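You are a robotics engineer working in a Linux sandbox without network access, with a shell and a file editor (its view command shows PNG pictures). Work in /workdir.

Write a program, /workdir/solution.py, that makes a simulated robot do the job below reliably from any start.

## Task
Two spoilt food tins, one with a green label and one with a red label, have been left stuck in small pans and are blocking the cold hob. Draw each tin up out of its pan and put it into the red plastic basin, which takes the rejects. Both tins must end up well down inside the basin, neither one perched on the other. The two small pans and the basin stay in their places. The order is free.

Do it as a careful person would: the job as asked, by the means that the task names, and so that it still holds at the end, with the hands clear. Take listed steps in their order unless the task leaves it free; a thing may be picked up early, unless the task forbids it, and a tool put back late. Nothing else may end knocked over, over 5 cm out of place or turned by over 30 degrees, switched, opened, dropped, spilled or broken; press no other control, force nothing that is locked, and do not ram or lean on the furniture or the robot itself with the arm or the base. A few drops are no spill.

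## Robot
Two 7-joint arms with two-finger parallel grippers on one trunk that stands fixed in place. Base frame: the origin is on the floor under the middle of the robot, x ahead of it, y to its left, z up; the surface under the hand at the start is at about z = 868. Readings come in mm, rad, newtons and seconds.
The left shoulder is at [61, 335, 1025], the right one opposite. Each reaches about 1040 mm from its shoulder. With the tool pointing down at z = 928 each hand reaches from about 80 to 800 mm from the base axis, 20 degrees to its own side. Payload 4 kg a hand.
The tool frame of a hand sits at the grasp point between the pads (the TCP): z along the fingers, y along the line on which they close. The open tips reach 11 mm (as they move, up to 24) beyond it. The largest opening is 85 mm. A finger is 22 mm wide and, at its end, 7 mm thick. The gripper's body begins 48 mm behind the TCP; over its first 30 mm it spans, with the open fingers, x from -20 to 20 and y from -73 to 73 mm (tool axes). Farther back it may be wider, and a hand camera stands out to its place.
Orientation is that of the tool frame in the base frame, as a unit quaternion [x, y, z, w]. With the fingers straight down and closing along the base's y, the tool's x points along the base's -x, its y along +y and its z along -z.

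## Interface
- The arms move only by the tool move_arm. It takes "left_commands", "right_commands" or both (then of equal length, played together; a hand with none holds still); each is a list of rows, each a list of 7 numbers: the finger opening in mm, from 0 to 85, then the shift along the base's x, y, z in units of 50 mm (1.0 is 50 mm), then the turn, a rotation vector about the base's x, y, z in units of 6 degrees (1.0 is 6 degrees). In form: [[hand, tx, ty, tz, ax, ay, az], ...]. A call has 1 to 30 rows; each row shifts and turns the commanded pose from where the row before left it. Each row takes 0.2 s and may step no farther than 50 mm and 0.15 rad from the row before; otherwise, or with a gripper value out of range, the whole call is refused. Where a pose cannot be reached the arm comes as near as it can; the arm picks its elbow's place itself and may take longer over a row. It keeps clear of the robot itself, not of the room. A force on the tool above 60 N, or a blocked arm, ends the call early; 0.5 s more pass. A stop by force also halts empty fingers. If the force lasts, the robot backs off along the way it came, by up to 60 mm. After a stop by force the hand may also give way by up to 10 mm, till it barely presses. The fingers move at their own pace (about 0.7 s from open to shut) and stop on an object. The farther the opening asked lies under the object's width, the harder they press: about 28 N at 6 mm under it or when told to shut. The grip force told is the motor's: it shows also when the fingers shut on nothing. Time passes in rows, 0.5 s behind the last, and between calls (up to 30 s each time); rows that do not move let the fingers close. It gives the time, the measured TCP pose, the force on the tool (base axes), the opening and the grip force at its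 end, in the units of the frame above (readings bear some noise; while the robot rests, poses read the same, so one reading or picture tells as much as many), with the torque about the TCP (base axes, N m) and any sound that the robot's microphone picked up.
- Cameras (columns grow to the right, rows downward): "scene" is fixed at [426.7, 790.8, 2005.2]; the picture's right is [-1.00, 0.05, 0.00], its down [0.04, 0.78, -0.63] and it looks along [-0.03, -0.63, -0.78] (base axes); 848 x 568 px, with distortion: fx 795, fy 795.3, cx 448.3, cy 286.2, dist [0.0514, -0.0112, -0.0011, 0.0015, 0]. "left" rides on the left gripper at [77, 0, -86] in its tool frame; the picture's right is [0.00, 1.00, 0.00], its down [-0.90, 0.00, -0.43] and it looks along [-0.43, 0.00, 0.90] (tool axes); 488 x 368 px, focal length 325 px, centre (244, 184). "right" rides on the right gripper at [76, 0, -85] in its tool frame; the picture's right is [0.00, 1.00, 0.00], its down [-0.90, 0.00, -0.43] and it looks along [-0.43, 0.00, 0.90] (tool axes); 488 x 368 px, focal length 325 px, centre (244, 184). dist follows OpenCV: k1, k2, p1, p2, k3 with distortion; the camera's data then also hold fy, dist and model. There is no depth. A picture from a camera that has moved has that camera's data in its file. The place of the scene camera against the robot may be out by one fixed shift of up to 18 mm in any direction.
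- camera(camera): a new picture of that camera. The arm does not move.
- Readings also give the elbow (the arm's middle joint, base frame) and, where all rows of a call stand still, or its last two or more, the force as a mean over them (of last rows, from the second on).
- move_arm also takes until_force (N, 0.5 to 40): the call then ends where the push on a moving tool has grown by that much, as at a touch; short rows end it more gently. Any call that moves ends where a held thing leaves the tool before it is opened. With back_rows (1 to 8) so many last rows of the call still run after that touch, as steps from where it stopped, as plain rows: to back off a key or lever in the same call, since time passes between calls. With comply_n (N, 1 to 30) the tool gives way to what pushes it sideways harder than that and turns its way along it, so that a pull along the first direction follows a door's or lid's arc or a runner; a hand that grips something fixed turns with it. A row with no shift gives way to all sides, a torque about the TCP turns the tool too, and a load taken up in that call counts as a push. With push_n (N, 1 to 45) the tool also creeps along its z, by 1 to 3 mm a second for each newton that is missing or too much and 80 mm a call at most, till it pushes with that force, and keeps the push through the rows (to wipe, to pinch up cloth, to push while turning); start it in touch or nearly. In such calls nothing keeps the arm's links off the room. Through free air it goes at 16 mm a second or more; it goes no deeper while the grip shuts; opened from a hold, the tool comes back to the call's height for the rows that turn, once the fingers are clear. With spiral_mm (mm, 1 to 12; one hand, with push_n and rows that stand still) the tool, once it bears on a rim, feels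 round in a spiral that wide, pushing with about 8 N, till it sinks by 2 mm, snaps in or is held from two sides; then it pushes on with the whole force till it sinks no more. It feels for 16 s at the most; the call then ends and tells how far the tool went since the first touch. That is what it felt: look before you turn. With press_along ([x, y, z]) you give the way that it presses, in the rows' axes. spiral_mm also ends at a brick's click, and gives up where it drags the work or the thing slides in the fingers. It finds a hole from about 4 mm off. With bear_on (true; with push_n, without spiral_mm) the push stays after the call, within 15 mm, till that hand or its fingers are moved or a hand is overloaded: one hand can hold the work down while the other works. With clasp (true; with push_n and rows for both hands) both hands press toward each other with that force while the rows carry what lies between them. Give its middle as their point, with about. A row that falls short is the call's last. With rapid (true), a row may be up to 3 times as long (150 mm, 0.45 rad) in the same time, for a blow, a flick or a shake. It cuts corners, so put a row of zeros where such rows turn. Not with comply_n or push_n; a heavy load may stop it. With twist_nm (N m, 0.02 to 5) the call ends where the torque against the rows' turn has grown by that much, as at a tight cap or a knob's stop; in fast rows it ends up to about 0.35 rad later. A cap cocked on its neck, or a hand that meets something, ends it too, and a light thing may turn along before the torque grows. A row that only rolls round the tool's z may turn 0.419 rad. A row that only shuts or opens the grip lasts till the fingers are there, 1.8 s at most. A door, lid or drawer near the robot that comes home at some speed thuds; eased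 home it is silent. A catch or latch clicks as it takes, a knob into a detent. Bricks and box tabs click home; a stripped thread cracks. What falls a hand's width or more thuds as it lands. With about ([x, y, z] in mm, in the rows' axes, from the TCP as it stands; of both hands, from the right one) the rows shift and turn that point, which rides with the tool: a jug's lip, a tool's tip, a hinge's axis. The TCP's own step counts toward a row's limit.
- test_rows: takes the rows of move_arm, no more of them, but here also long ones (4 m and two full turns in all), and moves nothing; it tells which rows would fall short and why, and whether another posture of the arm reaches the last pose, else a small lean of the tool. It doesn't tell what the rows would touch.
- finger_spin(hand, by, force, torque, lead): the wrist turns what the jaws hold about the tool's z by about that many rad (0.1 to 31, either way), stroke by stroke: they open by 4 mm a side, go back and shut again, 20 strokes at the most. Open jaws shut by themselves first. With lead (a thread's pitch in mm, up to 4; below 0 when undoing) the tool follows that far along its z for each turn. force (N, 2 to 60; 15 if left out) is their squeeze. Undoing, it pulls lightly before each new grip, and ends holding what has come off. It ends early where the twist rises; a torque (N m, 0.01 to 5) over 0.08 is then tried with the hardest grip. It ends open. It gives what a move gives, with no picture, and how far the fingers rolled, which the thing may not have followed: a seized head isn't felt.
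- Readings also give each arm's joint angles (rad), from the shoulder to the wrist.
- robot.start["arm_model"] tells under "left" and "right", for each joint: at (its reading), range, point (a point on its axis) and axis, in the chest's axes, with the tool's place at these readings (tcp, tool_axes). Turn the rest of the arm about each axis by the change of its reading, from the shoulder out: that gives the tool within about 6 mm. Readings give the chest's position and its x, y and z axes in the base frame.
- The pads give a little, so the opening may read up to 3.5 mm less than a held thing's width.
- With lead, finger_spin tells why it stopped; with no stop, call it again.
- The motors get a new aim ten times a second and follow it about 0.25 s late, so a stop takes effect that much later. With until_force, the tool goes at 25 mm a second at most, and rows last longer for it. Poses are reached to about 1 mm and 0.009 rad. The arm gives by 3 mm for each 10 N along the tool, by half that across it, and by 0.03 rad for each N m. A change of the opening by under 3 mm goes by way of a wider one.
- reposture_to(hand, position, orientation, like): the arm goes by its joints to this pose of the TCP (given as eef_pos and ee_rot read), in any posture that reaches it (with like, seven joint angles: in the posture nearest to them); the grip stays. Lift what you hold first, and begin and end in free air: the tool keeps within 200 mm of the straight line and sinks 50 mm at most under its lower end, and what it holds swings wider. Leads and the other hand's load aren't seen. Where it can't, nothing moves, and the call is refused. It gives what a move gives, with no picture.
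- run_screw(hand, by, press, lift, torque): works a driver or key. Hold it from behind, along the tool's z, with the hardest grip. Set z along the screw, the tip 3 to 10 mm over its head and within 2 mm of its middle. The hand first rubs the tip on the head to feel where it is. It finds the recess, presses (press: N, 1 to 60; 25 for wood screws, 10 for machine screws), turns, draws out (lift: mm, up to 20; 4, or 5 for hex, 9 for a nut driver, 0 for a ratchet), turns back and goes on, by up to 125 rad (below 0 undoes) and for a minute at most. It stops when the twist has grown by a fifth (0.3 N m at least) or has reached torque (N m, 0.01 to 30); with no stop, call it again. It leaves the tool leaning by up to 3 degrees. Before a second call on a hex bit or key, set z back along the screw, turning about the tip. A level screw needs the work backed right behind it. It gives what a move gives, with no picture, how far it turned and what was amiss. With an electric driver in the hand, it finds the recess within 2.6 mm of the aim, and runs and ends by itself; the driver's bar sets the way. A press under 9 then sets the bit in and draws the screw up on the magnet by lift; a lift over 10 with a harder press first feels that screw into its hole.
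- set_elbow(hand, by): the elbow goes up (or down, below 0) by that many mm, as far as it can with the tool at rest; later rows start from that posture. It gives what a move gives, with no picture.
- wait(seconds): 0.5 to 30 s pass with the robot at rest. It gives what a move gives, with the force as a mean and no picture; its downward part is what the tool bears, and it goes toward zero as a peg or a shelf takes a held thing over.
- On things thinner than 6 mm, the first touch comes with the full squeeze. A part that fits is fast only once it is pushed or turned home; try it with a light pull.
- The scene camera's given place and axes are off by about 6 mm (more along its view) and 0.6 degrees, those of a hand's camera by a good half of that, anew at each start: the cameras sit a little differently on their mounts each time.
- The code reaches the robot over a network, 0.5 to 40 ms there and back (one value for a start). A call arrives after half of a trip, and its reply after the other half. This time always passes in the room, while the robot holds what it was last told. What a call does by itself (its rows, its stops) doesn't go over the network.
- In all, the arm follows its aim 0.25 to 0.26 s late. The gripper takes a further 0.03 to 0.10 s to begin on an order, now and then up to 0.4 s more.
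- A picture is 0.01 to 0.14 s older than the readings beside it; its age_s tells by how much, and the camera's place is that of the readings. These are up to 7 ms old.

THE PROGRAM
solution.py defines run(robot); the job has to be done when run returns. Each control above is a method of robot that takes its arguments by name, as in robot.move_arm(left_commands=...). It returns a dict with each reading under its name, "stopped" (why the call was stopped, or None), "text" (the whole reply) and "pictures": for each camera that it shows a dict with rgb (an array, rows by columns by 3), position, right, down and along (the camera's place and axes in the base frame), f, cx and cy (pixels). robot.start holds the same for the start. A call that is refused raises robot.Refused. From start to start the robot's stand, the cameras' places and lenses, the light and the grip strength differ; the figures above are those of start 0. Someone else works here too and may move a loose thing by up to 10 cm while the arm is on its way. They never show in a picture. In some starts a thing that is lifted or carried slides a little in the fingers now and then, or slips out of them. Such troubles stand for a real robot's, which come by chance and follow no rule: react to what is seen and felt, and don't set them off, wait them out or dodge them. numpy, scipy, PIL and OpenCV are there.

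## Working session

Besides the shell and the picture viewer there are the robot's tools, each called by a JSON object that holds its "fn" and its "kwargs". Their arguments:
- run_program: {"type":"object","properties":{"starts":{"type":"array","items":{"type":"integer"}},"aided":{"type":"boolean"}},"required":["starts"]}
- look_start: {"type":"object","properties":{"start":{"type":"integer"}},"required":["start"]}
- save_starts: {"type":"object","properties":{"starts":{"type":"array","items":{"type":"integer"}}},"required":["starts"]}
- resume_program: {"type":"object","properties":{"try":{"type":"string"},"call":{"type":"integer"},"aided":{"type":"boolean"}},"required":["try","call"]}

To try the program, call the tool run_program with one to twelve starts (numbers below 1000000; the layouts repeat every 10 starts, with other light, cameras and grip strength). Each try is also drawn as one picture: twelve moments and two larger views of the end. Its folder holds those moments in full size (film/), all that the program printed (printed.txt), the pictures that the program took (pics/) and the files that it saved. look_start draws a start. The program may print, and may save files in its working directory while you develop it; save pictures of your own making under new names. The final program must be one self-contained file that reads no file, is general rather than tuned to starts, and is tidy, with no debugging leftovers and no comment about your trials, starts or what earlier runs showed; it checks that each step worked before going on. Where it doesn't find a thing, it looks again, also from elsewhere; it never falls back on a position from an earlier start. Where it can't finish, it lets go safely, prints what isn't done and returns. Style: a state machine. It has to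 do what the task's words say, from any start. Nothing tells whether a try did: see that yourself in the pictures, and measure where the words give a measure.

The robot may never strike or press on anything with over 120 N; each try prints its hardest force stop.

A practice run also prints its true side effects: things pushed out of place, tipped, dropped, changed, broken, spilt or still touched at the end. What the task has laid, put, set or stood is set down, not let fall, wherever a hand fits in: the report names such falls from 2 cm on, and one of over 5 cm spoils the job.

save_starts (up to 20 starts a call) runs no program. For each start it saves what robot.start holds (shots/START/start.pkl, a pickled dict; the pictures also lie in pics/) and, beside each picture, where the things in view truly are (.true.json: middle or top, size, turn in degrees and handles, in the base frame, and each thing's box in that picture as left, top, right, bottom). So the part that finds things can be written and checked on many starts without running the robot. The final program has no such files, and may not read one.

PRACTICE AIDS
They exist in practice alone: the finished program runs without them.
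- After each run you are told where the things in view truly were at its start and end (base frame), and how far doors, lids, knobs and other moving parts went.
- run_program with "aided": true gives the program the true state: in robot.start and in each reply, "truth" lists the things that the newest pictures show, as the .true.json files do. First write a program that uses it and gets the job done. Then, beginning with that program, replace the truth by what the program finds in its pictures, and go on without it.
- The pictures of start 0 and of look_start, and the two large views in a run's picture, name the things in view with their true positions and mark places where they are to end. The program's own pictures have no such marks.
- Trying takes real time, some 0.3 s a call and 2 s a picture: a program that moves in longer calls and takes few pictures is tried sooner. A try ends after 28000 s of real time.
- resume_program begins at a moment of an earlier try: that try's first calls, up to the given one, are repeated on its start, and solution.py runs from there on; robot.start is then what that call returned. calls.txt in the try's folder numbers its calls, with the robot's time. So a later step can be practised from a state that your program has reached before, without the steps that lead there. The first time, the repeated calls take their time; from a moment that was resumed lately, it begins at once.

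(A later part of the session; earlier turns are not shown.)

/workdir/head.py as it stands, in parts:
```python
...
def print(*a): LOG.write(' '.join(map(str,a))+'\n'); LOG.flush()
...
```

{"fn": "run_program", "kwargs": {"starts": [100,102,103,105,107,108,109,110,112,113,114,117]}}

```text
start 100: the program ran to its end; ended at 109 s after 66 calls; force stops 0; side effects: none; picture: runs/013_start100/film.png
truly, at the start (base frame, mm): food tin middle [427.0, 283.0, 970.0], turned 180.0 degrees; plastic basin middle [520.0, 70.0, 958.0], turned 180.0 degrees; food tin middle [428.0, -185.0, 970.0], turned 180.0 degrees; steel milk pot middle [427.0, 283.0, 952.0], turned 180.0 degrees; old milk pan middle [428.0, -147.0, 964.0], turned 180.0 degrees; large burner cap middle [432.0, 292.0, 896.0], turned 180.0 degrees; simmer ring knob middle [304.0, -48.0, 876.0], turned to 0.0 degrees (shut 0.0, open 170.0); small ring knob middle [304.0, -120.0, 876.0], turned to 0.0 degrees (shut 0.0, open 170.0); wok ring knob middle [304.0, 27.0, 876.0], turned to 0.0 degrees (shut 0.0, open 170.0); medium ring knob middle [304.0, 170.0, 876.0], turned to 0.0 degrees (shut 0.0, open 170.0); near pan support middle [524.0, 289.0, 890.0], turned 180.0 degrees; hob spark button middle [309.0, -185.0, 872.0], slid to -0.0 (shut 0.0, open 4.0); large ring knob middle [304.0, 99.0, 876.0], turned to 0.0 degrees (shut 0.0, open 170.0); far pan support middle [524.0, -179.0, 890.0], turned 180.0 degrees; wok pan support middle [513.0, 70.0, 890.0], turned 180.0 degrees; medium burner cap middle [612.0, 295.0, 896.0], turned 180.0 degrees
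truly, at the end (base frame, mm): food tin middle [520.0, 113.0, 970.0], turned 180.0 degrees; plastic basin middle [520.0, 70.0, 958.0], turned 180.0 degrees; food tin middle [521.0, 23.0, 970.0], turned -180.0 degrees; steel milk pot middle [427.0, 283.0, 952.0], turned 180.0 degrees; large burner cap middle [432.0, 292.0, 896.0], turned 180.0 degrees; old milk pan middle [428.0, -147.0, 964.0], turned 180.0 degrees; hob spark button middle [309.0, -185.0, 872.0], slid to -0.0 (shut 0.0, open 4.0); medium ring knob middle [304.0, 170.0, 876.0], turned to 0.0 degrees (shut 0.0, open 170.0); fork middle [545.0, -465.0, 927.0], turned 180.0 degrees; near pan support middle [524.0, 289.0, 890.0], turned 180.0 degrees; small ring knob middle [304.0, -120.0, 876.0], turned to 0.0 degrees (shut 0.0, open 170.0); large ring knob middle [304.0, 99.0, 876.0], turned to 0.0 degrees (shut 0.0, open 170.0); far pan support middle [524.0, -179.0, 890.0], turned 180.0 degrees; medium burner cap middle [612.0, 295.0, 896.0], turned 180.0 degrees; simmer ring knob middle [304.0, -48.0, 876.0], turned to 0.0 degrees (shut 0.0, open 170.0); wok ring knob middle [304.0, 27.0, 876.0], turned to 0.0 degrees (shut 0.0, open 170.0)
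truly, parts that move: simmer ring knob turns from 0 (shut) to 170 (open) degrees: 0 at the start, 0 to 0 on the way, 0 at the end; small ring knob turns from 0 (shut) to 170 (open) degrees: 0 at the start, 0 to 0 on the way, 0 at the end; wok ring knob turns from 0 (shut) to 170 (open) degrees: 0 at the start, 0 to 0 on the way, 0 at the end; medium ring knob turns from 0 (shut) to 170 (open) degrees: 0 at the start, 0 to 0 on the way, 0 at the end; hob spark button slides from 0 (shut) to 4 (open) mm: -0 at the start, -0 to -0 on the way, -0 at the end; large ring knob turns from 0 (shut) to 170 (open) degrees: 0 at the start, 0 to 0 on the way, 0 at the end

start 102: the program ran to its end; ended at 110 s after 66 calls; force stops 0; side effects: none; picture: runs/013_start102/film.png
truly, at the start (base frame, mm): food tin middle [427.0, 233.0, 970.0], turned -180.0 degrees; plastic basin middle [520.0, 20.0, 958.0], turned -180.0 degrees; food tin middle [428.0, -235.0, 970.0], turned 180.0 degrees; old milk pan middle [428.0, -197.0, 964.0], turned 180.0 degrees; steel milk pot middle [427.0, 233.0, 952.0], turned -180.0 degrees; simmer ring knob middle [304.0, -98.0, 876.0], turned to 0.0 degrees (shut 0.0, open 170.0); wok ring knob middle [304.0, -23.0, 876.0], turned to 0.0 degrees (shut 0.0, open 170.0); small ring knob middle [304.0, -170.0, 876.0], turned to 0.0 degrees (shut 0.0, open 170.0); large ring knob middle [304.0, 49.0, 876.0], turned to 0.0 degrees (shut 0.0, open 170.0); wok pan support middle [513.0, 20.0, 890.0], turned 180.0 degrees; large burner cap middle [432.0, 242.0, 896.0], turned 180.0 degrees; hob spark button middle [309.0, -235.0, 872.0], slid to -0.0 (shut 0.0, open 4.0); medium ring knob middle [304.0, 120.0, 876.0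], turned to 0.0 degrees (shut 0.0, open 170.0); far pan support middle [524.0, -228.0, 890.0], turned 180.0 degrees; near pan support middle [524.0, 239.0, 890.0], turned 180.0 degrees; simmer burner cap middle [610.0, -225.0, 896.0], turned 180.0 degrees
truly, at the end (base frame, mm): food tin middle [524.0, 62.0, 970.0], turned -180.0 degrees; plastic basin middle [520.0, 20.0, 958.0], turned -180.0 degrees; food tin middle [523.0, -22.0, 970.0], turned -180.0 degrees; steel milk pot middle [427.0, 233.0, 952.0], turned -180.0 degrees; old milk pan middle [428.0, -197.0, 964.0], turned -180.0 degrees; hob spark button middle [309.0, -235.0, 872.0], slid to -0.0 (shut 0.0, open 4.0); large burner cap middle [432.0, 242.0, 896.0], turned 180.0 degrees; small ring knob middle [304.0, -170.0, 876.0], turned to 0.0 degrees (shut 0.0, open 170.0); medium ring knob middle [304.0, 120.0, 876.0], turned to 0.0 degrees (shut 0.0, open 170.0); near pan support middle [524.0, 239.0, 890.0], turned -180.0 degrees; far pan support middle [524.0, -228.0, 890.0], turned 180.0 degrees; simmer ring knob middle [304.0, -98.0, 876.0], turned to 0.0 degrees (shut 0.0, open 170.0); fork middle [545.0, -515.0, 927.0], turned 180.0 degrees; large ring knob middle [304.0, 49.0, 876.0], turned to 0.0 degrees (shut 0.0, open 170.0); medium burner cap middle [612.0, 245.0, 896.0], turned 180.0 degrees; simmer burner cap middle [610.0, -225.0, 896.0], turned 180.0 degrees
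truly, parts that move: simmer ring knob turns from 0 (shut) to 170 (open) degrees: 0 at the start, 0 to 0 on the way, 0 at the end; wok ring knob turns from 0 (shut) to 170 (open) degrees: 0 at the start, 0 to 0 on the way, 0 at the end; small ring knob turns from 0 (shut) to 170 (open) degrees: 0 at the start, 0 to 0 on the way, 0 at the end; large ring knob turns from 0 (shut) to 170 (open) degrees: 0 at the start, 0 to 0 on the way, 0 at the end; hob spark button slides from 0 (shut) to 4 (open) mm: -0 at the start, -0 to -0 on the way, -0 at the end; medium ring knob turns from 0 (shut) to 170 (open) degrees: 0 at the start, 0 to 0 on the way, 0 at the end

start 103: the program ran to its end; ended at 111 s after 66 calls; force stops 0; side effects: none; picture: runs/013_start103/film.png
truly, at the start (base frame, mm): food tin middle [427.0, 283.0, 970.0], turned 180.0 degrees; plastic basin middle [520.0, 70.0, 958.0], turned 180.0 degrees; food tin middle [428.0, -185.0, 970.0], turned 180.0 degrees; old milk pan middle [428.0, -147.0, 964.0], turned 180.0 degrees; steel milk pot middle [427.0, 283.0, 952.0], turned 180.0 degrees; simmer ring knob middle [304.0, -48.0, 876.0], turned to 0.0 degrees (shut 0.0, open 170.0); wok ring knob middle [304.0, 27.0, 876.0], turned to 0.0 degrees (shut 0.0, open 170.0); small ring knob middle [304.0, -120.0, 876.0], turned to 0.0 degrees (shut 0.0, open 170.0); large burner cap middle [432.0, 292.0, 896.0], turned 180.0 degrees; large ring knob middle [304.0, 99.0, 876.0], turned to 0.0 degrees (shut 0.0, open 170.0); hob spark button middle [309.0, -185.0, 872.0], slid to -0.0 (shut 0.0, open 4.0); wok pan support middle [513.0, 70.0, 890.0], turned 180.0 degrees; far pan support middle [524.0, -179.0, 890.0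], turned 180.0 degrees; medium ring knob middle [304.0, 170.0, 876.0], turned to 0.0 degrees (shut 0.0, open 170.0); near pan support middle [524.0, 289.0, 890.0], turned 180.0 degrees; simmer burner cap middle [610.0, -175.0, 896.0], turned 180.0 degrees
truly, at the end (base frame, mm): food tin middle [521.0, 113.0, 970.0], turned 180.0 degrees; plastic basin middle [520.0, 70.0, 958.0], turned 180.0 degrees; food tin middle [523.0, 28.0, 970.0], turned -180.0 degrees; steel milk pot middle [427.0, 283.0, 952.0], turned 180.0 degrees; large burner cap middle [432.0, 292.0, 896.0], turned 180.0 degrees; old milk pan middle [428.0, -147.0, 964.0], turned 180.0 degrees; hob spark button middle [309.0, -185.0, 872.0], slid to -0.0 (shut 0.0, open 4.0); medium ring knob middle [304.0, 170.0, 876.0], turned to 0.0 degrees (shut 0.0, open 170.0); fork middle [545.0, -465.0, 927.0], turned 180.0 degrees; near pan support middle [524.0, 289.0, 890.0], turned 180.0 degrees; small ring knob middle [304.0, -120.0, 876.0], turned to 0.0 degrees (shut 0.0, open 170.0); large ring knob middle [304.0, 99.0, 876.0], turned to 0.0 degrees (shut 0.0, open 170.0); far pan support middle [524.0, -179.0, 890.0], turned 180.0 degrees; medium burner cap middle [612.0, 295.0, 896.0], turned 180.0 degrees; simmer ring knob middle [304.0, -48.0, 876.0], turned to 0.0 degrees (shut 0.0, open 170.0); wok ring knob middle [304.0, 27.0, 876.0], turned to 0.0 degrees (shut 0.0, open 170.0)
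truly, parts that move: simmer ring knob turns from 0 (shut) to 170 (open) degrees: 0 at the start, 0 to 0 on the way, 0 at the end; wok ring knob turns from 0 (shut) to 170 (open) degrees: 0 at the start, 0 to 0 on the way, 0 at the end; small ring knob turns from 0 (shut) to 170 (open) degrees: 0 at the start, 0 to 0 on the way, 0 at the end; large ring knob turns from 0 (shut) to 170 (open) degrees: 0 at the start, 0 to 0 on the way, 0 at the end; hob spark button slides from 0 (shut) to 4 (open) mm: -0 at the start, -0 to -0 on the way, -0 at the end; medium ring knob turns from 0 (shut) to 170 (open) degrees: 0 at the start, 0 to 0 on the way, 0 at the end

start 105: the program ran to its end; ended at 109 s after 66 calls; force stops 0; side effects: none; picture: runs/013_start105/film.png
truly, at the start (base frame, mm): food tin middle [427.0, 233.0, 970.0], turned -180.0 degrees; plastic basin middle [520.0, 20.0, 958.0], turned -180.0 degrees; food tin middle [428.0, -235.0, 970.0], turned 180.0 degrees; steel milk pot middle [427.0, 233.0, 952.0], turned -180.0 degrees; old milk pan middle [428.0, -197.0, 964.0], turned 180.0 degrees; large burner cap middle [432.0, 242.0, 896.0], turned 180.0 degrees; medium ring knob middle [304.0, 120.0, 876.0], turned to 0.0 degrees (shut 0.0, open 170.0); simmer ring knob middle [304.0, -98.0, 876.0], turned to 0.0 degrees (shut 0.0, open 170.0); small ring knob middle [304.0, -170.0, 876.0], turned to 0.0 degrees (shut 0.0, open 170.0); wok ring knob middle [304.0, -23.0, 876.0], turned to 0.0 degrees (shut 0.0, open 170.0); large ring knob middle [304.0, 49.0, 876.0], turned to 0.0 degrees (shut 0.0, open 170.0); hob spark button middle [309.0, -235.0, 872.0], slid to -0.0 (shut 0.0, open 4.0); wok pan support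 middle [513.0, 20.0, 890.0], turned 180.0 degrees; near pan support middle [524.0, 239.0, 890.0], turned 180.0 degrees; far pan support middle [524.0, -228.0, 890.0], turned 180.0 degrees; simmer burner cap middle [610.0, -225.0, 896.0], turned 180.0 degrees
truly, at the end (base frame, mm): food tin middle [524.0, 64.0, 970.0], turned 180.0 degrees; plastic basin middle [520.0, 20.0, 958.0], turned 180.0 degrees; food tin middle [522.0, -21.0, 970.0], turned -180.0 degrees; steel milk pot middle [427.0, 233.0, 952.0], turned 180.0 degrees; old milk pan middle [428.0, -197.0, 964.0], turned -180.0 degrees; large burner cap middle [432.0, 242.0, 896.0], turned 180.0 degrees; hob spark button middle [309.0, -235.0, 872.0], slid to -0.0 (shut 0.0, open 4.0); small ring knob middle [304.0, -170.0, 876.0], turned to 0.0 degrees (shut 0.0, open 170.0); medium ring knob middle [304.0, 120.0, 876.0], turned to 0.0 degrees (shut 0.0, open 170.0); near pan support middle [524.0, 240.0, 890.0], turned 180.0 degrees; far pan support middle [524.0, -229.0, 890.0], turned -180.0 degrees; fork middle [545.0, -515.0, 927.0], turned 180.0 degrees; simmer ring knob middle [304.0, -98.0, 876.0], turned to 0.0 degrees (shut 0.0, open 170.0); large ring knob middle [304.0, 49.0, 876.0], turned to 0.0 degrees (shut 0.0, open 170.0); medium burner cap middle [612.0, 245.0, 896.0], turned 180.0 degrees; simmer burner cap middle [610.0, -225.0, 896.0], turned 180.0 degrees
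truly, parts that move: medium ring knob turns from 0 (shut) to 170 (open) degrees: 0 at the start, 0 to 0 on the way, 0 at the end; simmer ring knob turns from 0 (shut) to 170 (open) degrees: 0 at the start, 0 to 0 on the way, 0 at the end; small ring knob turns from 0 (shut) to 170 (open) degrees: 0 at the start, 0 to 0 on the way, 0 at the end; wok ring knob turns from 0 (shut) to 170 (open) degrees: 0 at the start, 0 to 0 on the way, 0 at the end; large ring knob turns from 0 (shut) to 170 (open) degrees: 0 at the start, 0 to 0 on the way, 0 at the end; hob spark button slides from 0 (shut) to 4 (open) mm: -0 at the start, -0 to -0 on the way, -0 at the end

start 107: the program ran to its end; ended at 114 s after 72 calls; force stops 0; side effects: tin was dropped, not set down; food tin was let fall 11 cm into its place; picture: runs/013_start107/film.png
truly, at the start (base frame, mm): food tin middle [477.0, 233.0, 970.0], turned 180.0 degrees; plastic basin middle [570.0, 20.0, 958.0], turned 180.0 degrees; food tin middle [478.0, -235.0, 970.0], turned 180.0 degrees; steel milk pot middle [477.0, 233.0, 952.0], turned 180.0 degrees; old milk pan middle [478.0, -197.0, 964.0], turned 180.0 degrees; large burner cap middle [482.0, 242.0, 896.0], turned 180.0 degrees; simmer ring knob middle [354.0, -98.0, 876.0], turned to 0.0 degrees (shut 0.0, open 170.0); small ring knob middle [354.0, -170.0, 876.0], turned to 0.0 degrees (shut 0.0, open 170.0); wok ring knob middle [354.0, -23.0, 876.0], turned to 0.0 degrees (shut 0.0, open 170.0); medium ring knob middle [354.0, 120.0, 876.0], turned to 0.0 degrees (shut 0.0, open 170.0); hob spark button middle [359.0, -235.0, 872.0], slid to -0.0 (shut 0.0, open 4.0); large ring knob middle [354.0, 49.0, 876.0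], turned to 0.0 degrees (shut 0.0, open 170.0); near pan support middle [574.0, 239.0, 890.0], turned 180.0 degrees; wok pan support middle [563.0, 20.0, 890.0], turned 180.0 degrees; far pan support middle [574.0, -229.0, 890.0], turned 180.0 degrees; medium burner cap middle [662.0, 245.0, 896.0], turned 180.0 degrees
truly, at the end (base frame, mm): food tin middle [578.0, 57.0, 970.0], turned 167.0 degrees; plastic basin middle [570.0, 20.0, 958.0], turned 180.0 degrees; food tin middle [573.0, -22.0, 970.0], turned 180.0 degrees; steel milk pot middle [477.0, 233.0, 952.0], turned 180.0 degrees; old milk pan middle [478.0, -197.0, 964.0], turned 180.0 degrees; hob spark button middle [359.0, -235.0, 872.0], slid to -0.0 (shut 0.0, open 4.0); large burner cap middle [482.0, 242.0, 896.0], turned 180.0 degrees; small ring knob middle [354.0, -170.0, 876.0], turned to 0.0 degrees (shut 0.0, open 170.0); medium ring knob middle [354.0, 120.0, 876.0], turned to 0.0 degrees (shut 0.0, open 170.0); simmer ring knob middle [354.0, -98.0, 876.0], turned to 0.0 degrees (shut 0.0, open 170.0); near pan support middle [574.0, 239.0, 890.0], turned 180.0 degrees; far pan support middle [574.0, -229.0, 890.0], turned 180.0 degrees; fork middle [595.0, -515.0, 927.0], turned 180.0 degrees; large ring knob middle [354.0, 49.0, 876.0], turned to 0.0 degrees (shut 0.0, open 170.0); wok ring knob middle [354.0, -23.0, 876.0], turned to 0.0 degrees (shut 0.0, open 170.0); medium burner cap middle [662.0, 245.0, 896.0], turned 180.0 degrees
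truly, parts that move: simmer ring knob turns from 0 (shut) to 170 (open) degrees: 0 at the start, 0 to 0 on the way, 0 at the end; small ring knob turns from 0 (shut) to 170 (open) degrees: 0 at the start, 0 to 0 on the way, 0 at the end; wok ring knob turns from 0 (shut) to 170 (open) degrees: 0 at the start, 0 to 0 on the way, 0 at the end; medium ring knob turns from 0 (shut) to 170 (open) degrees: 0 at the start, 0 to 0 on the way, 0 at the end; hob spark button slides from 0 (shut) to 4 (open) mm: -0 at the start, -0 to -0 on the way, -0 at the end; large ring knob turns from 0 (shut) to 170 (open) degrees: 0 at the start, 0 to 0 on the way, 0 at the end; lighter button slides from 0 (shut) to 4 (open) mm: -0 at the start, -0 to -0 on the way, -0 at the end

start 108: the program ran to its end; ended at 128 s after 78 calls; force stops 0; side effects: none; picture: runs/013_start108/film.png
truly, at the start (base frame, mm): food tin middle [427.0, 233.0, 970.0], turned 180.0 degrees; plastic basin middle [520.0, 20.0, 958.0], turned 180.0 degrees; food tin middle [428.0, -235.0, 970.0], turned 180.0 degrees; old milk pan middle [428.0, -197.0, 964.0], turned 180.0 degrees; steel milk pot middle [427.0, 233.0, 952.0], turned 180.0 degrees; large burner cap middle [432.0, 242.0, 896.0], turned 180.0 degrees; simmer ring knob middle [304.0, -98.0, 876.0], turned to 0.0 degrees (shut 0.0, open 170.0); medium ring knob middle [304.0, 120.0, 876.0], turned to 0.0 degrees (shut 0.0, open 170.0); small ring knob middle [304.0, -170.0, 876.0], turned to 0.0 degrees (shut 0.0, open 170.0); wok ring knob middle [304.0, -23.0, 876.0], turned to 0.0 degrees (shut 0.0, open 170.0); hob spark button middle [309.0, -235.0, 872.0], slid to -0.0 (shut 0.0, open 4.0); large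 ring knob middle [304.0, 49.0, 876.0], turned to 0.0 degrees (shut 0.0, open 170.0); far pan support middle [524.0, -229.0, 890.0], turned 180.0 degrees; near pan support middle [524.0, 239.0, 890.0], turned 180.0 degrees; wok pan support middle [513.0, 20.0, 890.0], turned 180.0 degrees; simmer burner cap middle [610.0, -225.0, 896.0], turned 180.0 degrees
truly, at the end (base frame, mm): food tin middle [522.0, 64.0, 970.0], turned 173.0 degrees; plastic basin middle [520.0, 20.0, 958.0], turned 180.0 degrees; food tin middle [524.0, -23.0, 970.0], turned 178.0 degrees; steel milk pot middle [427.0, 233.0, 952.0], turned 180.0 degrees; old milk pan middle [428.0, -197.0, 964.0], turned 180.0 degrees; large burner cap middle [432.0, 242.0, 896.0], turned 180.0 degrees; hob spark button middle [309.0, -235.0, 872.0], slid to -0.0 (shut 0.0, open 4.0); small ring knob middle [304.0, -170.0, 876.0], turned to 0.0 degrees (shut 0.0, open 170.0); medium ring knob middle [304.0, 120.0, 876.0], turned to 0.0 degrees (shut 0.0, open 170.0); near pan support middle [524.0, 239.0, 890.0], turned 180.0 degrees; far pan support middle [524.0, -229.0, 890.0], turned 180.0 degrees; fork middle [545.0, -515.0, 927.0], turned 180.0 degrees; simmer ring knob middle [304.0, -98.0, 876.0], turned to 0.0 degrees (shut 0.0, open 170.0); large ring knob middle [304.0, 49.0, 876.0], turned to 0.0 degrees (shut 0.0, open 170.0); medium burner cap middle [612.0, 245.0, 896.0], turned 180.0 degrees; simmer burner cap middle [610.0, -225.0, 896.0], turned 180.0 degrees
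truly, parts that move: simmer ring knob turns from 0 (shut) to 170 (open) degrees: 0 at the start, 0 to 0 on the way, 0 at the end; medium ring knob turns from 0 (shut) to 170 (open) degrees: 0 at the start, 0 to 0 on the way, 0 at the end; small ring knob turns from 0 (shut) to 170 (open) degrees: 0 at the start, 0 to 0 on the way, 0 at the end; wok ring knob turns from 0 (shut) to 170 (open) degrees: 0 at the start, 0 to 0 on the way, 0 at the end; hob spark button slides from 0 (shut) to 4 (open) mm: -0 at the start, -0 to -0 on the way, -0 at the end; large ring knob turns from 0 (shut) to 170 (open) degrees: 0 at the start, 0 to 0 on the way, 0 at the end

start 109: the program ran to its end; ended at 127 s after 78 calls; force stops 0; side effects: none; picture: runs/013_start109/film.png
truly, at the start (base frame, mm): food tin middle [427.0, 283.0, 970.0], turned 180.0 degrees; plastic basin middle [520.0, 70.0, 958.0], turned 180.0 degrees; food tin middle [428.0, -185.0, 970.0], turned 180.0 degrees; old milk pan middle [428.0, -147.0, 964.0], turned 180.0 degrees; simmer ring knob middle [304.0, -48.0, 876.0], turned to 0.0 degrees (shut 0.0, open 170.0); small ring knob middle [304.0, -120.0, 876.0], turned to 0.0 degrees (shut 0.0, open 170.0); steel milk pot middle [427.0, 283.0, 952.0], turned 180.0 degrees; wok ring knob middle [304.0, 27.0, 876.0], turned to 0.0 degrees (shut 0.0, open 170.0); hob spark button middle [309.0, -185.0, 872.0], slid to -0.0 (shut 0.0, open 4.0); far pan support middle [524.0, -179.0, 890.0], turned 180.0 degrees; medium ring knob middle [304.0, 170.0, 876.0], turned to 0.0 degrees (shut 0.0, open 170.0); large ring knob middle [304.0, 99.0, 876.0], turned to 0.0 degrees (shut 0.0, open 170.0); large burner cap middle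 [432.0, 292.0, 896.0], turned 180.0 degrees; wok pan support middle [513.0, 70.0, 890.0], turned 180.0 degrees; simmer burner cap middle [610.0, -175.0, 896.0], turned 180.0 degrees; near pan support middle [524.0, 289.0, 890.0], turned 180.0 degrees
truly, at the end (base frame, mm): food tin middle [523.0, 113.0, 970.0], turned -180.0 degrees; plastic basin middle [520.0, 70.0, 958.0], turned 180.0 degrees; food tin middle [523.0, 29.0, 970.0], turned -166.0 degrees; steel milk pot middle [427.0, 283.0, 952.0], turned 180.0 degrees; large burner cap middle [432.0, 292.0, 896.0], turned 180.0 degrees; old milk pan middle [430.0, -147.0, 964.0], turned -180.0 degrees; hob spark button middle [309.0, -185.0, 872.0], slid to -0.0 (shut 0.0, open 4.0); medium ring knob middle [304.0, 170.0, 876.0], turned to 0.0 degrees (shut 0.0, open 170.0); fork middle [545.0, -465.0, 927.0], turned 180.0 degrees; near pan support middle [524.0, 289.0, 890.0], turned 180.0 degrees; small ring knob middle [304.0, -120.0, 876.0], turned to 0.0 degrees (shut 0.0, open 170.0); large ring knob middle [304.0, 99.0, 876.0], turned to 0.0 degrees (shut 0.0, open 170.0); far pan support middle [524.0, -179.0, 890.0], turned 180.0 degrees; medium burner cap middle [612.0, 295.0, 896.0], turned 180.0 degrees; simmer ring knob middle [304.0, -48.0, 876.0], turned to 0.0 degrees (shut 0.0, open 170.0); wok ring knob middle [304.0, 27.0, 876.0], turned to 0.0 degrees (shut 0.0, open 170.0)
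truly, parts that move: simmer ring knob turns from 0 (shut) to 170 (open) degrees: 0 at the start, 0 to 0 on the way, 0 at the end; small ring knob turns from 0 (shut) to 170 (open) degrees: 0 at the start, 0 to 0 on the way, 0 at the end; wok ring knob turns from 0 (shut) to 170 (open) degrees: 0 at the start, 0 to 0 on the way, 0 at the end; hob spark button slides from 0 (shut) to 4 (open) mm: -0 at the start, -0 to -0 on the way, -0 at the end; medium ring knob turns from 0 (shut) to 170 (open) degrees: 0 at the start, 0 to 0 on the way, 0 at the end; large ring knob turns from 0 (shut) to 170 (open) degrees: 0 at the start, 0 to 0 on the way, 0 at the end

start 110: the program ran to its end; ended at 154 s after 90 calls; force stops 0; side effects: none; picture: runs/013_start110/film.png
truly, at the start (base frame, mm): food tin middle [427.0, 283.0, 970.0], turned 180.0 degrees; plastic basin middle [520.0, 70.0, 958.0], turned 180.0 degrees; food tin middle [428.0, -185.0, 970.0], turned 180.0 degrees; old milk pan middle [428.0, -147.0, 964.0], turned 180.0 degrees; simmer ring knob middle [304.0, -48.0, 876.0], turned to 0.0 degrees (shut 0.0, open 170.0); steel milk pot middle [427.0, 283.0, 952.0], turned 180.0 degrees; small ring knob middle [304.0, -120.0, 876.0], turned to 0.0 degrees (shut 0.0, open 170.0); wok ring knob middle [304.0, 27.0, 876.0], turned to 0.0 degrees (shut 0.0, open 170.0); hob spark button middle [309.0, -185.0, 872.0], slid to -0.0 (shut 0.0, open 4.0); large ring knob middle [304.0, 99.0, 876.0], turned to 0.0 degrees (shut 0.0, open 170.0); far pan support middle [524.0, -179.0, 890.0], turned 180.0 degrees; medium ring knob middle [304.0, 170.0, 876.0], turned to 0.0 degrees (shut 0.0, open 170.0); wok pan support middle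 [513.0, 70.0, 890.0], turned 180.0 degrees; large burner cap middle [432.0, 292.0, 896.0], turned 180.0 degrees; simmer burner cap middle [610.0, -175.0, 896.0], turned 180.0 degrees; near pan support middle [524.0, 289.0, 890.0], turned 180.0 degrees
truly, at the end (base frame, mm): food tin middle [521.0, 114.0, 970.0], turned -162.0 degrees; plastic basin middle [520.0, 70.0, 958.0], turned 180.0 degrees; food tin middle [522.0, 27.0, 970.0], turned -177.0 degrees; steel milk pot middle [421.0, 282.0, 952.0], turned -179.0 degrees; large burner cap middle [432.0, 292.0, 896.0], turned 180.0 degrees; old milk pan middle [428.0, -147.0, 964.0], turned 180.0 degrees; hob spark button middle [309.0, -185.0, 872.0], slid to -0.0 (shut 0.0, open 4.0); medium ring knob middle [304.0, 170.0, 876.0], turned to 0.0 degrees (shut 0.0, open 170.0); fork middle [545.0, -465.0, 927.0], turned 180.0 degrees; near pan support middle [524.0, 289.0, 890.0], turned 180.0 degrees; small ring knob middle [304.0, -120.0, 876.0], turned to 0.0 degrees (shut 0.0, open 170.0); large ring knob middle [304.0, 99.0, 876.0], turned to 0.0 degrees (shut 0.0, open 170.0); far pan support middle [524.0, -179.0, 890.0], turned 180.0 degrees; medium burner cap middle [612.0, 295.0, 896.0], turned 180.0 degrees; simmer ring knob middle [304.0, -48.0, 876.0], turned to 0.0 degrees (shut 0.0, open 170.0); wok ring knob middle [304.0, 27.0, 876.0], turned to 0.0 degrees (shut 0.0, open 170.0)
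truly, parts that move: simmer ring knob turns from 0 (shut) to 170 (open) degrees: 0 at the start, 0 to 0 on the way, 0 at the end; small ring knob turns from 0 (shut) to 170 (open) degrees: 0 at the start, 0 to 0 on the way, 0 at the end; wok ring knob turns from 0 (shut) to 170 (open) degrees: 0 at the start, 0 to 0 on the way, 0 at the end; hob spark button slides from 0 (shut) to 4 (open) mm: -0 at the start, -0 to -0 on the way, -0 at the end; large ring knob turns from 0 (shut) to 170 (open) degrees: 0 at the start, 0 to 0 on the way, 0 at the end; medium ring knob turns from 0 (shut) to 170 (open) degrees: 0 at the start, 0 to 0 on the way, 0 at the end

start 112: the program ran to its end; ended at 112 s after 66 calls; force stops 0; side effects: none; picture: runs/013_start112/film.png
truly, at the start (base frame, mm): food tin middle [427.0, 233.0, 970.0], turned 180.0 degrees; plastic basin middle [520.0, 20.0, 958.0], turned 180.0 degrees; food tin middle [428.0, -235.0, 970.0], turned 180.0 degrees; old milk pan middle [428.0, -197.0, 964.0], turned 180.0 degrees; steel milk pot middle [427.0, 233.0, 952.0], turned 180.0 degrees; simmer ring knob middle [304.0, -98.0, 876.0], turned to 0.0 degrees (shut 0.0, open 170.0); wok ring knob middle [304.0, -23.0, 876.0], turned to 0.0 degrees (shut 0.0, open 170.0); small ring knob middle [304.0, -170.0, 876.0], turned to 0.0 degrees (shut 0.0, open 170.0); large ring knob middle [304.0, 49.0, 876.0], turned to 0.0 degrees (shut 0.0, open 170.0); hob spark button middle [309.0, -235.0, 872.0], slid to -0.0 (shut 0.0, open 4.0); large burner cap middle [432.0, 242.0, 896.0], turned 180.0 degrees; wok pan support middle [513.0, 20.0, 890.0], turned 180.0 degrees; medium ring knob middle [304.0, 120.0, 876.0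], turned to 0.0 degrees (shut 0.0, open 170.0); far pan support middle [524.0, -229.0, 890.0], turned 180.0 degrees; simmer burner cap middle [610.0, -225.0, 896.0], turned 180.0 degrees; near pan support middle [524.0, 239.0, 890.0], turned 180.0 degrees
truly, at the end (base frame, mm): food tin middle [522.0, 63.0, 970.0], turned 180.0 degrees; plastic basin middle [520.0, 20.0, 958.0], turned 180.0 degrees; food tin middle [521.0, -22.0, 970.0], turned 180.0 degrees; steel milk pot middle [427.0, 233.0, 952.0], turned 180.0 degrees; old milk pan middle [428.0, -197.0, 964.0], turned 180.0 degrees; hob spark button middle [309.0, -235.0, 872.0], slid to -0.0 (shut 0.0, open 4.0); large burner cap middle [432.0, 242.0, 896.0], turned 180.0 degrees; small ring knob middle [304.0, -170.0, 876.0], turned to 0.0 degrees (shut 0.0, open 170.0); medium ring knob middle [304.0, 120.0, 876.0], turned to 0.0 degrees (shut 0.0, open 170.0); near pan support middle [524.0, 239.0, 890.0], turned 180.0 degrees; far pan support middle [524.0, -229.0, 890.0], turned 180.0 degrees; simmer ring knob middle [304.0, -98.0, 876.0], turned to 0.0 degrees (shut 0.0, open 170.0); fork middle [545.0, -515.0, 927.0], turned 180.0 degrees; large ring knob middle [304.0, 49.0, 876.0], turned to 0.0 degrees (shut 0.0, open 170.0); medium burner cap middle [612.0, 245.0, 896.0], turned 180.0 degrees; simmer burner cap middle [610.0, -225.0, 896.0], turned 180.0 degrees
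truly, parts that move: simmer ring knob turns from 0 (shut) to 170 (open) degrees: 0 at the start, 0 to 0 on the way, 0 at the end; wok ring knob turns from 0 (shut) to 170 (open) degrees: 0 at the start, 0 to 0 on the way, 0 at the end; small ring knob turns from 0 (shut) to 170 (open) degrees: 0 at the start, 0 to 0 on the way, 0 at the end; large ring knob turns from 0 (shut) to 170 (open) degrees: 0 at the start, 0 to 0 on the way, 0 at the end; hob spark button slides from 0 (shut) to 4 (open) mm: -0 at the start, -0 to -0 on the way, -0 at the end; medium ring knob turns from 0 (shut) to 170 (open) degrees: 0 at the start, 0 to 0 on the way, 0 at the end

start 113: the program ran to its end; ended at 114 s after 67 calls; force stops 0; side effects: none; picture: runs/013_start113/film.png
truly, at the start (base frame, mm): food tin middle [427.0, 283.0, 970.0], turned 180.0 degrees; plastic basin middle [520.0, 70.0, 958.0], turned 180.0 degrees; food tin middle [428.0, -185.0, 970.0], turned 180.0 degrees; steel milk pot middle [427.0, 283.0, 952.0], turned 180.0 degrees; old milk pan middle [428.0, -147.0, 964.0], turned 180.0 degrees; large burner cap middle [432.0, 292.0, 896.0], turned 180.0 degrees; medium ring knob middle [304.0, 170.0, 876.0], turned to 0.0 degrees (shut 0.0, open 170.0); near pan support middle [524.0, 289.0, 890.0], turned 180.0 degrees; simmer ring knob middle [304.0, -48.0, 876.0], turned to 0.0 degrees (shut 0.0, open 170.0); small ring knob middle [304.0, -120.0, 876.0], turned to 0.0 degrees (shut 0.0, open 170.0); large ring knob middle [304.0, 99.0, 876.0], turned to 0.0 degrees (shut 0.0, open 170.0); wok ring knob middle [304.0, 27.0, 876.0], turned to 0.0 degrees (shut 0.0, open 170.0); hob spark button middle [309.0, -185.0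, 872.0], slid to -0.0 (shut 0.0, open 4.0); medium burner cap middle [612.0, 295.0, 896.0], turned 180.0 degrees; wok pan support middle [513.0, 70.0, 890.0], turned 180.0 degrees; far pan support middle [524.0, -179.0, 890.0], turned 180.0 degrees
truly, at the end (base frame, mm): food tin middle [521.0, 115.0, 970.0], turned -180.0 degrees; plastic basin middle [520.0, 70.0, 958.0], turned 180.0 degrees; food tin middle [522.0, 28.0, 970.0], turned -180.0 degrees; steel milk pot middle [427.0, 283.0, 952.0], turned 180.0 degrees; large burner cap middle [432.0, 292.0, 896.0], turned 180.0 degrees; old milk pan middle [428.0, -147.0, 964.0], turned 180.0 degrees; hob spark button middle [309.0, -185.0, 872.0], slid to -0.0 (shut 0.0, open 4.0); medium ring knob middle [304.0, 170.0, 876.0], turned to 0.0 degrees (shut 0.0, open 170.0); fork middle [545.0, -465.0, 927.0], turned 180.0 degrees; near pan support middle [524.0, 289.0, 890.0], turned 180.0 degrees; small ring knob middle [304.0, -120.0, 876.0], turned to 0.0 degrees (shut 0.0, open 170.0); large ring knob middle [304.0, 99.0, 876.0], turned to 0.0 degrees (shut 0.0, open 170.0); far pan support middle [524.0, -179.0, 890.0], turned 180.0 degrees; medium burner cap middle [612.0, 295.0, 896.0], turned 180.0 degrees; simmer ring knob middle [304.0, -48.0, 876.0], turned to 0.0 degrees (shut 0.0, open 170.0); wok ring knob middle [304.0, 27.0, 876.0], turned to 0.0 degrees (shut 0.0, open 170.0)
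truly, parts that move: medium ring knob turns from 0 (shut) to 170 (open) degrees: 0 at the start, 0 to 0 on the way, 0 at the end; simmer ring knob turns from 0 (shut) to 170 (open) degrees: 0 at the start, 0 to 0 on the way, 0 at the end; small ring knob turns from 0 (shut) to 170 (open) degrees: 0 at the start, 0 to 0 on the way, 0 at the end; large ring knob turns from 0 (shut) to 170 (open) degrees: 0 at the start, 0 to 0 on the way, 0 at the end; wok ring knob turns from 0 (shut) to 170 (open) degrees: 0 at the start, 0 to 0 on the way, 0 at the end; hob spark button slides from 0 (shut) to 4 (open) mm: -0 at the start, -0 to -0 on the way, -0 at the end

start 114: the program ran to its end; ended at 109 s after 66 calls; force stops 0; side effects: none; picture: runs/013_start114/film.png
truly, at the start (base frame, mm): food tin middle [477.0, 233.0, 970.0], turned 180.0 degrees; plastic basin middle [570.0, 20.0, 958.0], turned 180.0 degrees; food tin middle [478.0, -235.0, 970.0], turned 180.0 degrees; steel milk pot middle [477.0, 233.0, 952.0], turned 180.0 degrees; old milk pan middle [478.0, -197.0, 964.0], turned 180.0 degrees; simmer ring knob middle [354.0, -98.0, 876.0], turned to 0.0 degrees (shut 0.0, open 170.0); wok ring knob middle [354.0, -23.0, 876.0], turned to 0.0 degrees (shut 0.0, open 170.0); medium ring knob middle [354.0, 120.0, 876.0], turned to 0.0 degrees (shut 0.0, open 170.0); small ring knob middle [354.0, -170.0, 876.0], turned to 0.0 degrees (shut 0.0, open 170.0); large burner cap middle [482.0, 242.0, 896.0], turned 180.0 degrees; large ring knob middle [354.0, 49.0, 876.0], turned to 0.0 degrees (shut 0.0, open 170.0); hob spark button middle [359.0, -235.0, 872.0], slid to -0.0 (shut 0.0, open 4.0); wok pan support middle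 [563.0, 20.0, 890.0], turned 180.0 degrees; near pan support middle [574.0, 239.0, 890.0], turned 180.0 degrees; far pan support middle [574.0, -229.0, 890.0], turned 180.0 degrees; simmer burner cap middle [660.0, -225.0, 896.0], turned 180.0 degrees
truly, at the end (base frame, mm): food tin middle [574.0, 63.0, 970.0], turned -180.0 degrees; plastic basin middle [570.0, 20.0, 958.0], turned 180.0 degrees; food tin middle [573.0, -22.0, 970.0], turned -180.0 degrees; steel milk pot middle [477.0, 233.0, 952.0], turned 180.0 degrees; old milk pan middle [478.0, -197.0, 964.0], turned 180.0 degrees; hob spark button middle [359.0, -235.0, 872.0], slid to -0.0 (shut 0.0, open 4.0); large burner cap middle [482.0, 242.0, 896.0], turned 180.0 degrees; small ring knob middle [354.0, -170.0, 876.0], turned to 0.0 degrees (shut 0.0, open 170.0); medium ring knob middle [354.0, 120.0, 876.0], turned to 0.0 degrees (shut 0.0, open 170.0); simmer ring knob middle [354.0, -98.0, 876.0], turned to 0.0 degrees (shut 0.0, open 170.0); far pan support middle [574.0, -229.0, 890.0], turned 180.0 degrees; near pan support middle [574.0, 239.0, 890.0], turned 180.0 degrees; fork middle [595.0, -515.0, 927.0], turned 180.0 degrees; large ring knob middle [354.0, 49.0, 876.0], turned to 0.0 degrees (shut 0.0, open 170.0); wok ring knob middle [354.0, -23.0, 876.0], turned to 0.0 degrees (shut 0.0, open 170.0); simmer burner cap middle [660.0, -225.0, 896.0], turned 180.0 degrees
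truly, parts that move: simmer ring knob turns from 0 (shut) to 170 (open) degrees: 0 at the start, 0 to 0 on the way, 0 at the end; wok ring knob turns from 0 (shut) to 170 (open) degrees: 0 at the start, 0 to 0 on the way, 0 at the end; medium ring knob turns from 0 (shut) to 170 (open) degrees: 0 at the start, 0 to 0 on the way, 0 at the end; small ring knob turns from 0 (shut) to 170 (open) degrees: 0 at the start, 0 to 0 on the way, 0 at the end; large ring knob turns from 0 (shut) to 170 (open) degrees: 0 at the start, 0 to 0 on the way, 0 at the end; hob spark button slides from 0 (shut) to 4 (open) mm: -0 at the start, -0 to -0 on the way, -0 at the end

start 117: the program ran to its end; ended at 113 s after 66 calls; force stops 0; side effects: none; picture: runs/013_start117/film.png
truly, at the start (base frame, mm): food tin middle [477.0, 233.0, 970.0], turned 180.0 degrees; plastic basin middle [570.0, 20.0, 958.0], turned 180.0 degrees; food tin middle [478.0, -235.0, 970.0], turned 180.0 degrees; old milk pan middle [478.0, -197.0, 964.0], turned 180.0 degrees; steel milk pot middle [477.0, 233.0, 952.0], turned 180.0 degrees; simmer ring knob middle [354.0, -98.0, 876.0], turned to 0.0 degrees (shut 0.0, open 170.0); small ring knob middle [354.0, -170.0, 876.0], turned to 0.0 degrees (shut 0.0, open 170.0); medium ring knob middle [354.0, 120.0, 876.0], turned to 0.0 degrees (shut 0.0, open 170.0); wok ring knob middle [354.0, -23.0, 876.0], turned to 0.0 degrees (shut 0.0, open 170.0); large burner cap middle [482.0, 242.0, 896.0], turned 180.0 degrees; hob spark button middle [359.0, -235.0, 872.0], slid to -0.0 (shut 0.0, open 4.0); large ring knob middle [354.0, 49.0, 876.0], turned to 0.0 degrees (shut 0.0, open 170.0); far pan support middle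 [574.0, -229.0, 890.0], turned 180.0 degrees; wok pan support middle [563.0, 20.0, 890.0], turned 180.0 degrees; near pan support middle [574.0, 239.0, 890.0], turned 180.0 degrees; simmer burner cap middle [660.0, -225.0, 896.0], turned 180.0 degrees
truly, at the end (base frame, mm): food tin middle [572.0, 63.0, 970.0], turned 180.0 degrees; plastic basin middle [570.0, 20.0, 958.0], turned 180.0 degrees; food tin middle [571.0, -22.0, 970.0], turned 179.0 degrees; steel milk pot middle [477.0, 233.0, 952.0], turned 180.0 degrees; old milk pan middle [478.0, -197.0, 964.0], turned 180.0 degrees; hob spark button middle [359.0, -235.0, 872.0], slid to -0.0 (shut 0.0, open 4.0); large burner cap middle [482.0, 242.0, 896.0], turned 180.0 degrees; small ring knob middle [354.0, -170.0, 876.0], turned to 0.0 degrees (shut 0.0, open 170.0); medium ring knob middle [354.0, 120.0, 876.0], turned to 0.0 degrees (shut 0.0, open 170.0); simmer ring knob middle [354.0, -98.0, 876.0], turned to 0.0 degrees (shut 0.0, open 170.0); near pan support middle [574.0, 239.0, 890.0], turned 180.0 degrees; far pan support middle [574.0, -229.0, 890.0], turned 180.0 degrees; fork middle [595.0, -515.0, 927.0], turned 180.0 degrees; large ring knob middle [354.0, 49.0, 876.0], turned to 0.0 degrees (shut 0.0, open 170.0); wok ring knob middle [354.0, -23.0, 876.0], turned to 0.0 degrees (shut 0.0, open 170.0); medium burner cap middle [662.0, 245.0, 896.0], turned 180.0 degrees
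truly, parts that move: simmer ring knob turns from 0 (shut) to 170 (open) degrees: 0 at the start, 0 to 0 on the way, 0 at the end; small ring knob turns from 0 (shut) to 170 (open) degrees: 0 at the start, 0 to 0 on the way, 0 at the end; medium ring knob turns from 0 (shut) to 170 (open) degrees: 0 at the start, 0 to 0 on the way, 0 at the end; wok ring knob turns from 0 (shut) to 170 (open) degrees: 0 at the start, 0 to 0 on the way, 0 at the end; hob spark button slides from 0 (shut) to 4 (open) mm: -0 at the start, -0 to -0 on the way, -0 at the end; large ring knob turns from 0 (shut) to 170 (open) degrees: 0 at the start, 0 to 0 on the way, 0 at the end
```

```bash
cd /workdir; for s in 107 113; do echo == $s; awk '{printf "%s:%s:%s ", $1,$2,substr($4,1,1)}' runs/013_start$s/calls.txt; echo; done; ls runs/013_start107/pics/*.png | xargs -n1 basename | tr '\n' ' '; cat grid.py
```

```text
== 107
1:1.4:m 2:2.5:m 3:3.2:m 4:5.5:m 5:8.0:m 6:8.0:c 7:11.9:m 8:11.9:c 9:14.5:m 10:14.5:c 11:18.2:m 12:18.2:c 13:21.0:m 14:21.0:c 15:22.9:m 16:22.9:c 17:25.2:w 18:26.1:m 19:28.4:m 20:28.4:c 21:30.6:m 22:32.5:m 23:33.5:w 24:33.5:c 25:36.9:m 26:36.9:c 27:39.4:m 28:40.1:m 29:42.2:m 30:44.8:m 31:44.8:c 32:47.1:m 33:47.1:c 34:50.0:m 35:50.0:c 36:53.4:m 37:53.4:c 38:56.9:m 39:56.9:c 40:58.9:m 41:61.4:m 42:63.3:m 43:63.3:c 44:65.6:m 45:65.6:c 46:69.3:m 47:69.3:c 48:71.8:m 49:71.8:c 50:73.6:m 51:73.6:c 52:75.8:w 53:76.7:m 54:79.0:m 55:79.0:c 56:81.2:m 57:83.2:m 58:84.2:w 59:84.2:c 60:87.6:m 61:87.6:c 62:90.8:m 63:95.9:m 64:98.1:m 65:99.6:m 66:101.3:m 67:102.0:m 68:105.4:m 69:108.5:m 70:108.5:c 71:111.0:m 72:114.1:m 
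== 113
1:1.4:m 2:2.5:m 3:3.3:m 4:5.6:m 5:7.7:m 6:8.4:m 7:9.8:m 8:11.9:m 9:11.9:c 10:14.3:m 11:14.3:c 12:18.1:m 13:18.2:c 14:20.7:m 15:20.7:c 16:22.9:m 17:22.9:c 18:25.1:w 19:26.0:m 20:28.3:m 21:28.3:c 22:30.4:m 23:32.3:m 24:33.3:w 25:33.3:c 26:36.7:m 27:36.7:c 28:38.3:m 29:43.4:m 30:45.1:m 31:46.7:m 32:48.2:m 33:50.7:m 34:50.7:c 35:53.1:m 36:55.8:m 37:57.6:m 38:57.6:c 39:60.2:m 40:60.2:c 41:64.0:m 42:64.0:c 43:67.5:m 44:67.5:c 45:69.6:m 46:69.6:c 47:72.0:w 48:73.6:m 49:76.0:m 50:76.0:c 51:78.3:m 52:80.2:m 53:81.2:w 54:81.2:c 55:84.7:m 56:84.7:c 57:87.8:m 58:92.9:m 59:95.2:m 60:96.8:m 61:98.3:m 62:99.0:m 63:102.5:m 64:108.4:m 65:108.4:c 66:110.8:m 67:113.5:m 
000_left.png 000_right.png 000_scene.png 007_left.png 010_left.png 012_left.png 015_left.png 017_left.png 019_left.png 024_left.png 029_left.png 032_left.png 038_left.png 040_left.png 043_left.png 045_left.png 048_left.png 053_right.png 055_right.png 058_right.png 060_right.png 062_right.png 067_right.png 072_right.png 075_right.png 087_left.png import sys,glob,numpy as np,cv2
from PIL import Image
def grid(ims,out,cols=4,size=(488,368),names=None):
    ims=[cv2.resize(np.ascontiguousarray(i),size,interpolation=cv2.INTER_AREA) for i in ims]
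    if names:
        for i,n in zip(ims,names): cv2.putText(i,str(n),(3,14),0,0.45,(255,255,0),1)
    while len(ims)%cols: ims.append(np.zeros_like(ims[0]))
    Image.fromarray(np.vstack([np.hstack(ims[i:i+cols]) for i in range(0,len(ims),cols)])).save(out)
if __name__=='__main__':
    fs=sys.argv[3:]
    grid([np.array(Image.open(f).convert('RGB')) for f in fs],sys.argv[1],int(sys.argv[2]),names=[f.replace('runs/','').replace('pics/','') for f in fs])
```

View /workdir/runs/013_start107/film.png

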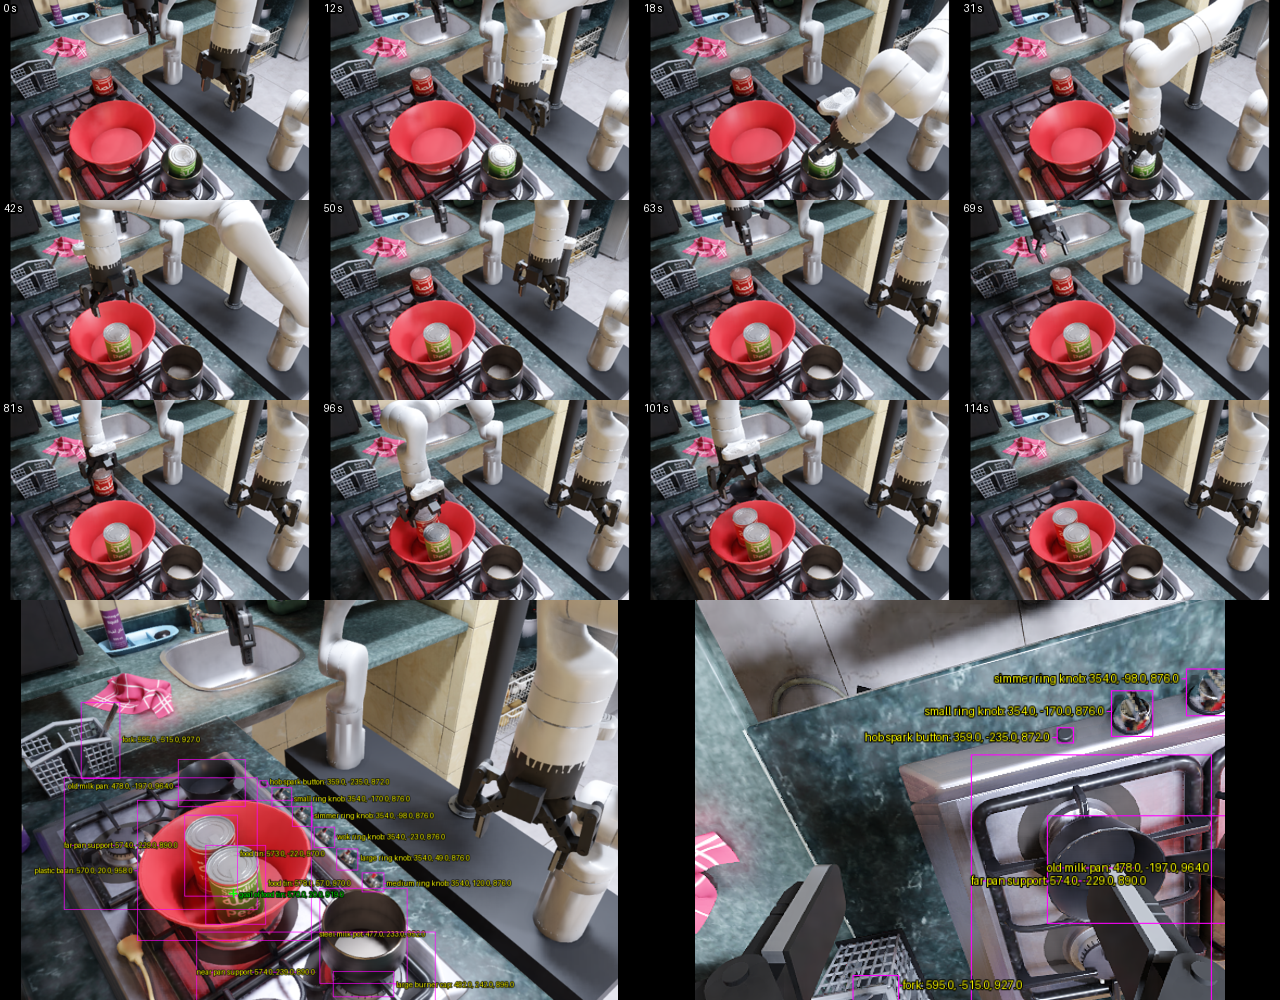

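```bash
cd /workdir && P=runs/013_start107/pics; python grid.py v/g107.png 3 $P/024_left.png $P/029_left.png $P/032_left.png $P/038_left.png $P/040_left.png $P/043_left.png $P/045_left.png $P/048_left.png $P/075_right.png
cat > solution.py <<'E'
def run(robot):
    r = robot.start
    print(r['stopped'], '|', r['time_s'], r['left_eef_pos'], r['left_grip_width'], r['left_grip_force'], r['left_wrist_force'])
    print(r['text'].split('chest axes')[1][70:600])
    for i in range(8):
        r = robot.wait(seconds=0.5)
        print(r['time_s'], r['left_grip_width'], r['left_grip_force'], r['left_wrist_force'], r['left_ft_torque'], r['text'].split('chest axes')[1][70:300].strip())
E
```

```text
(no output)
```

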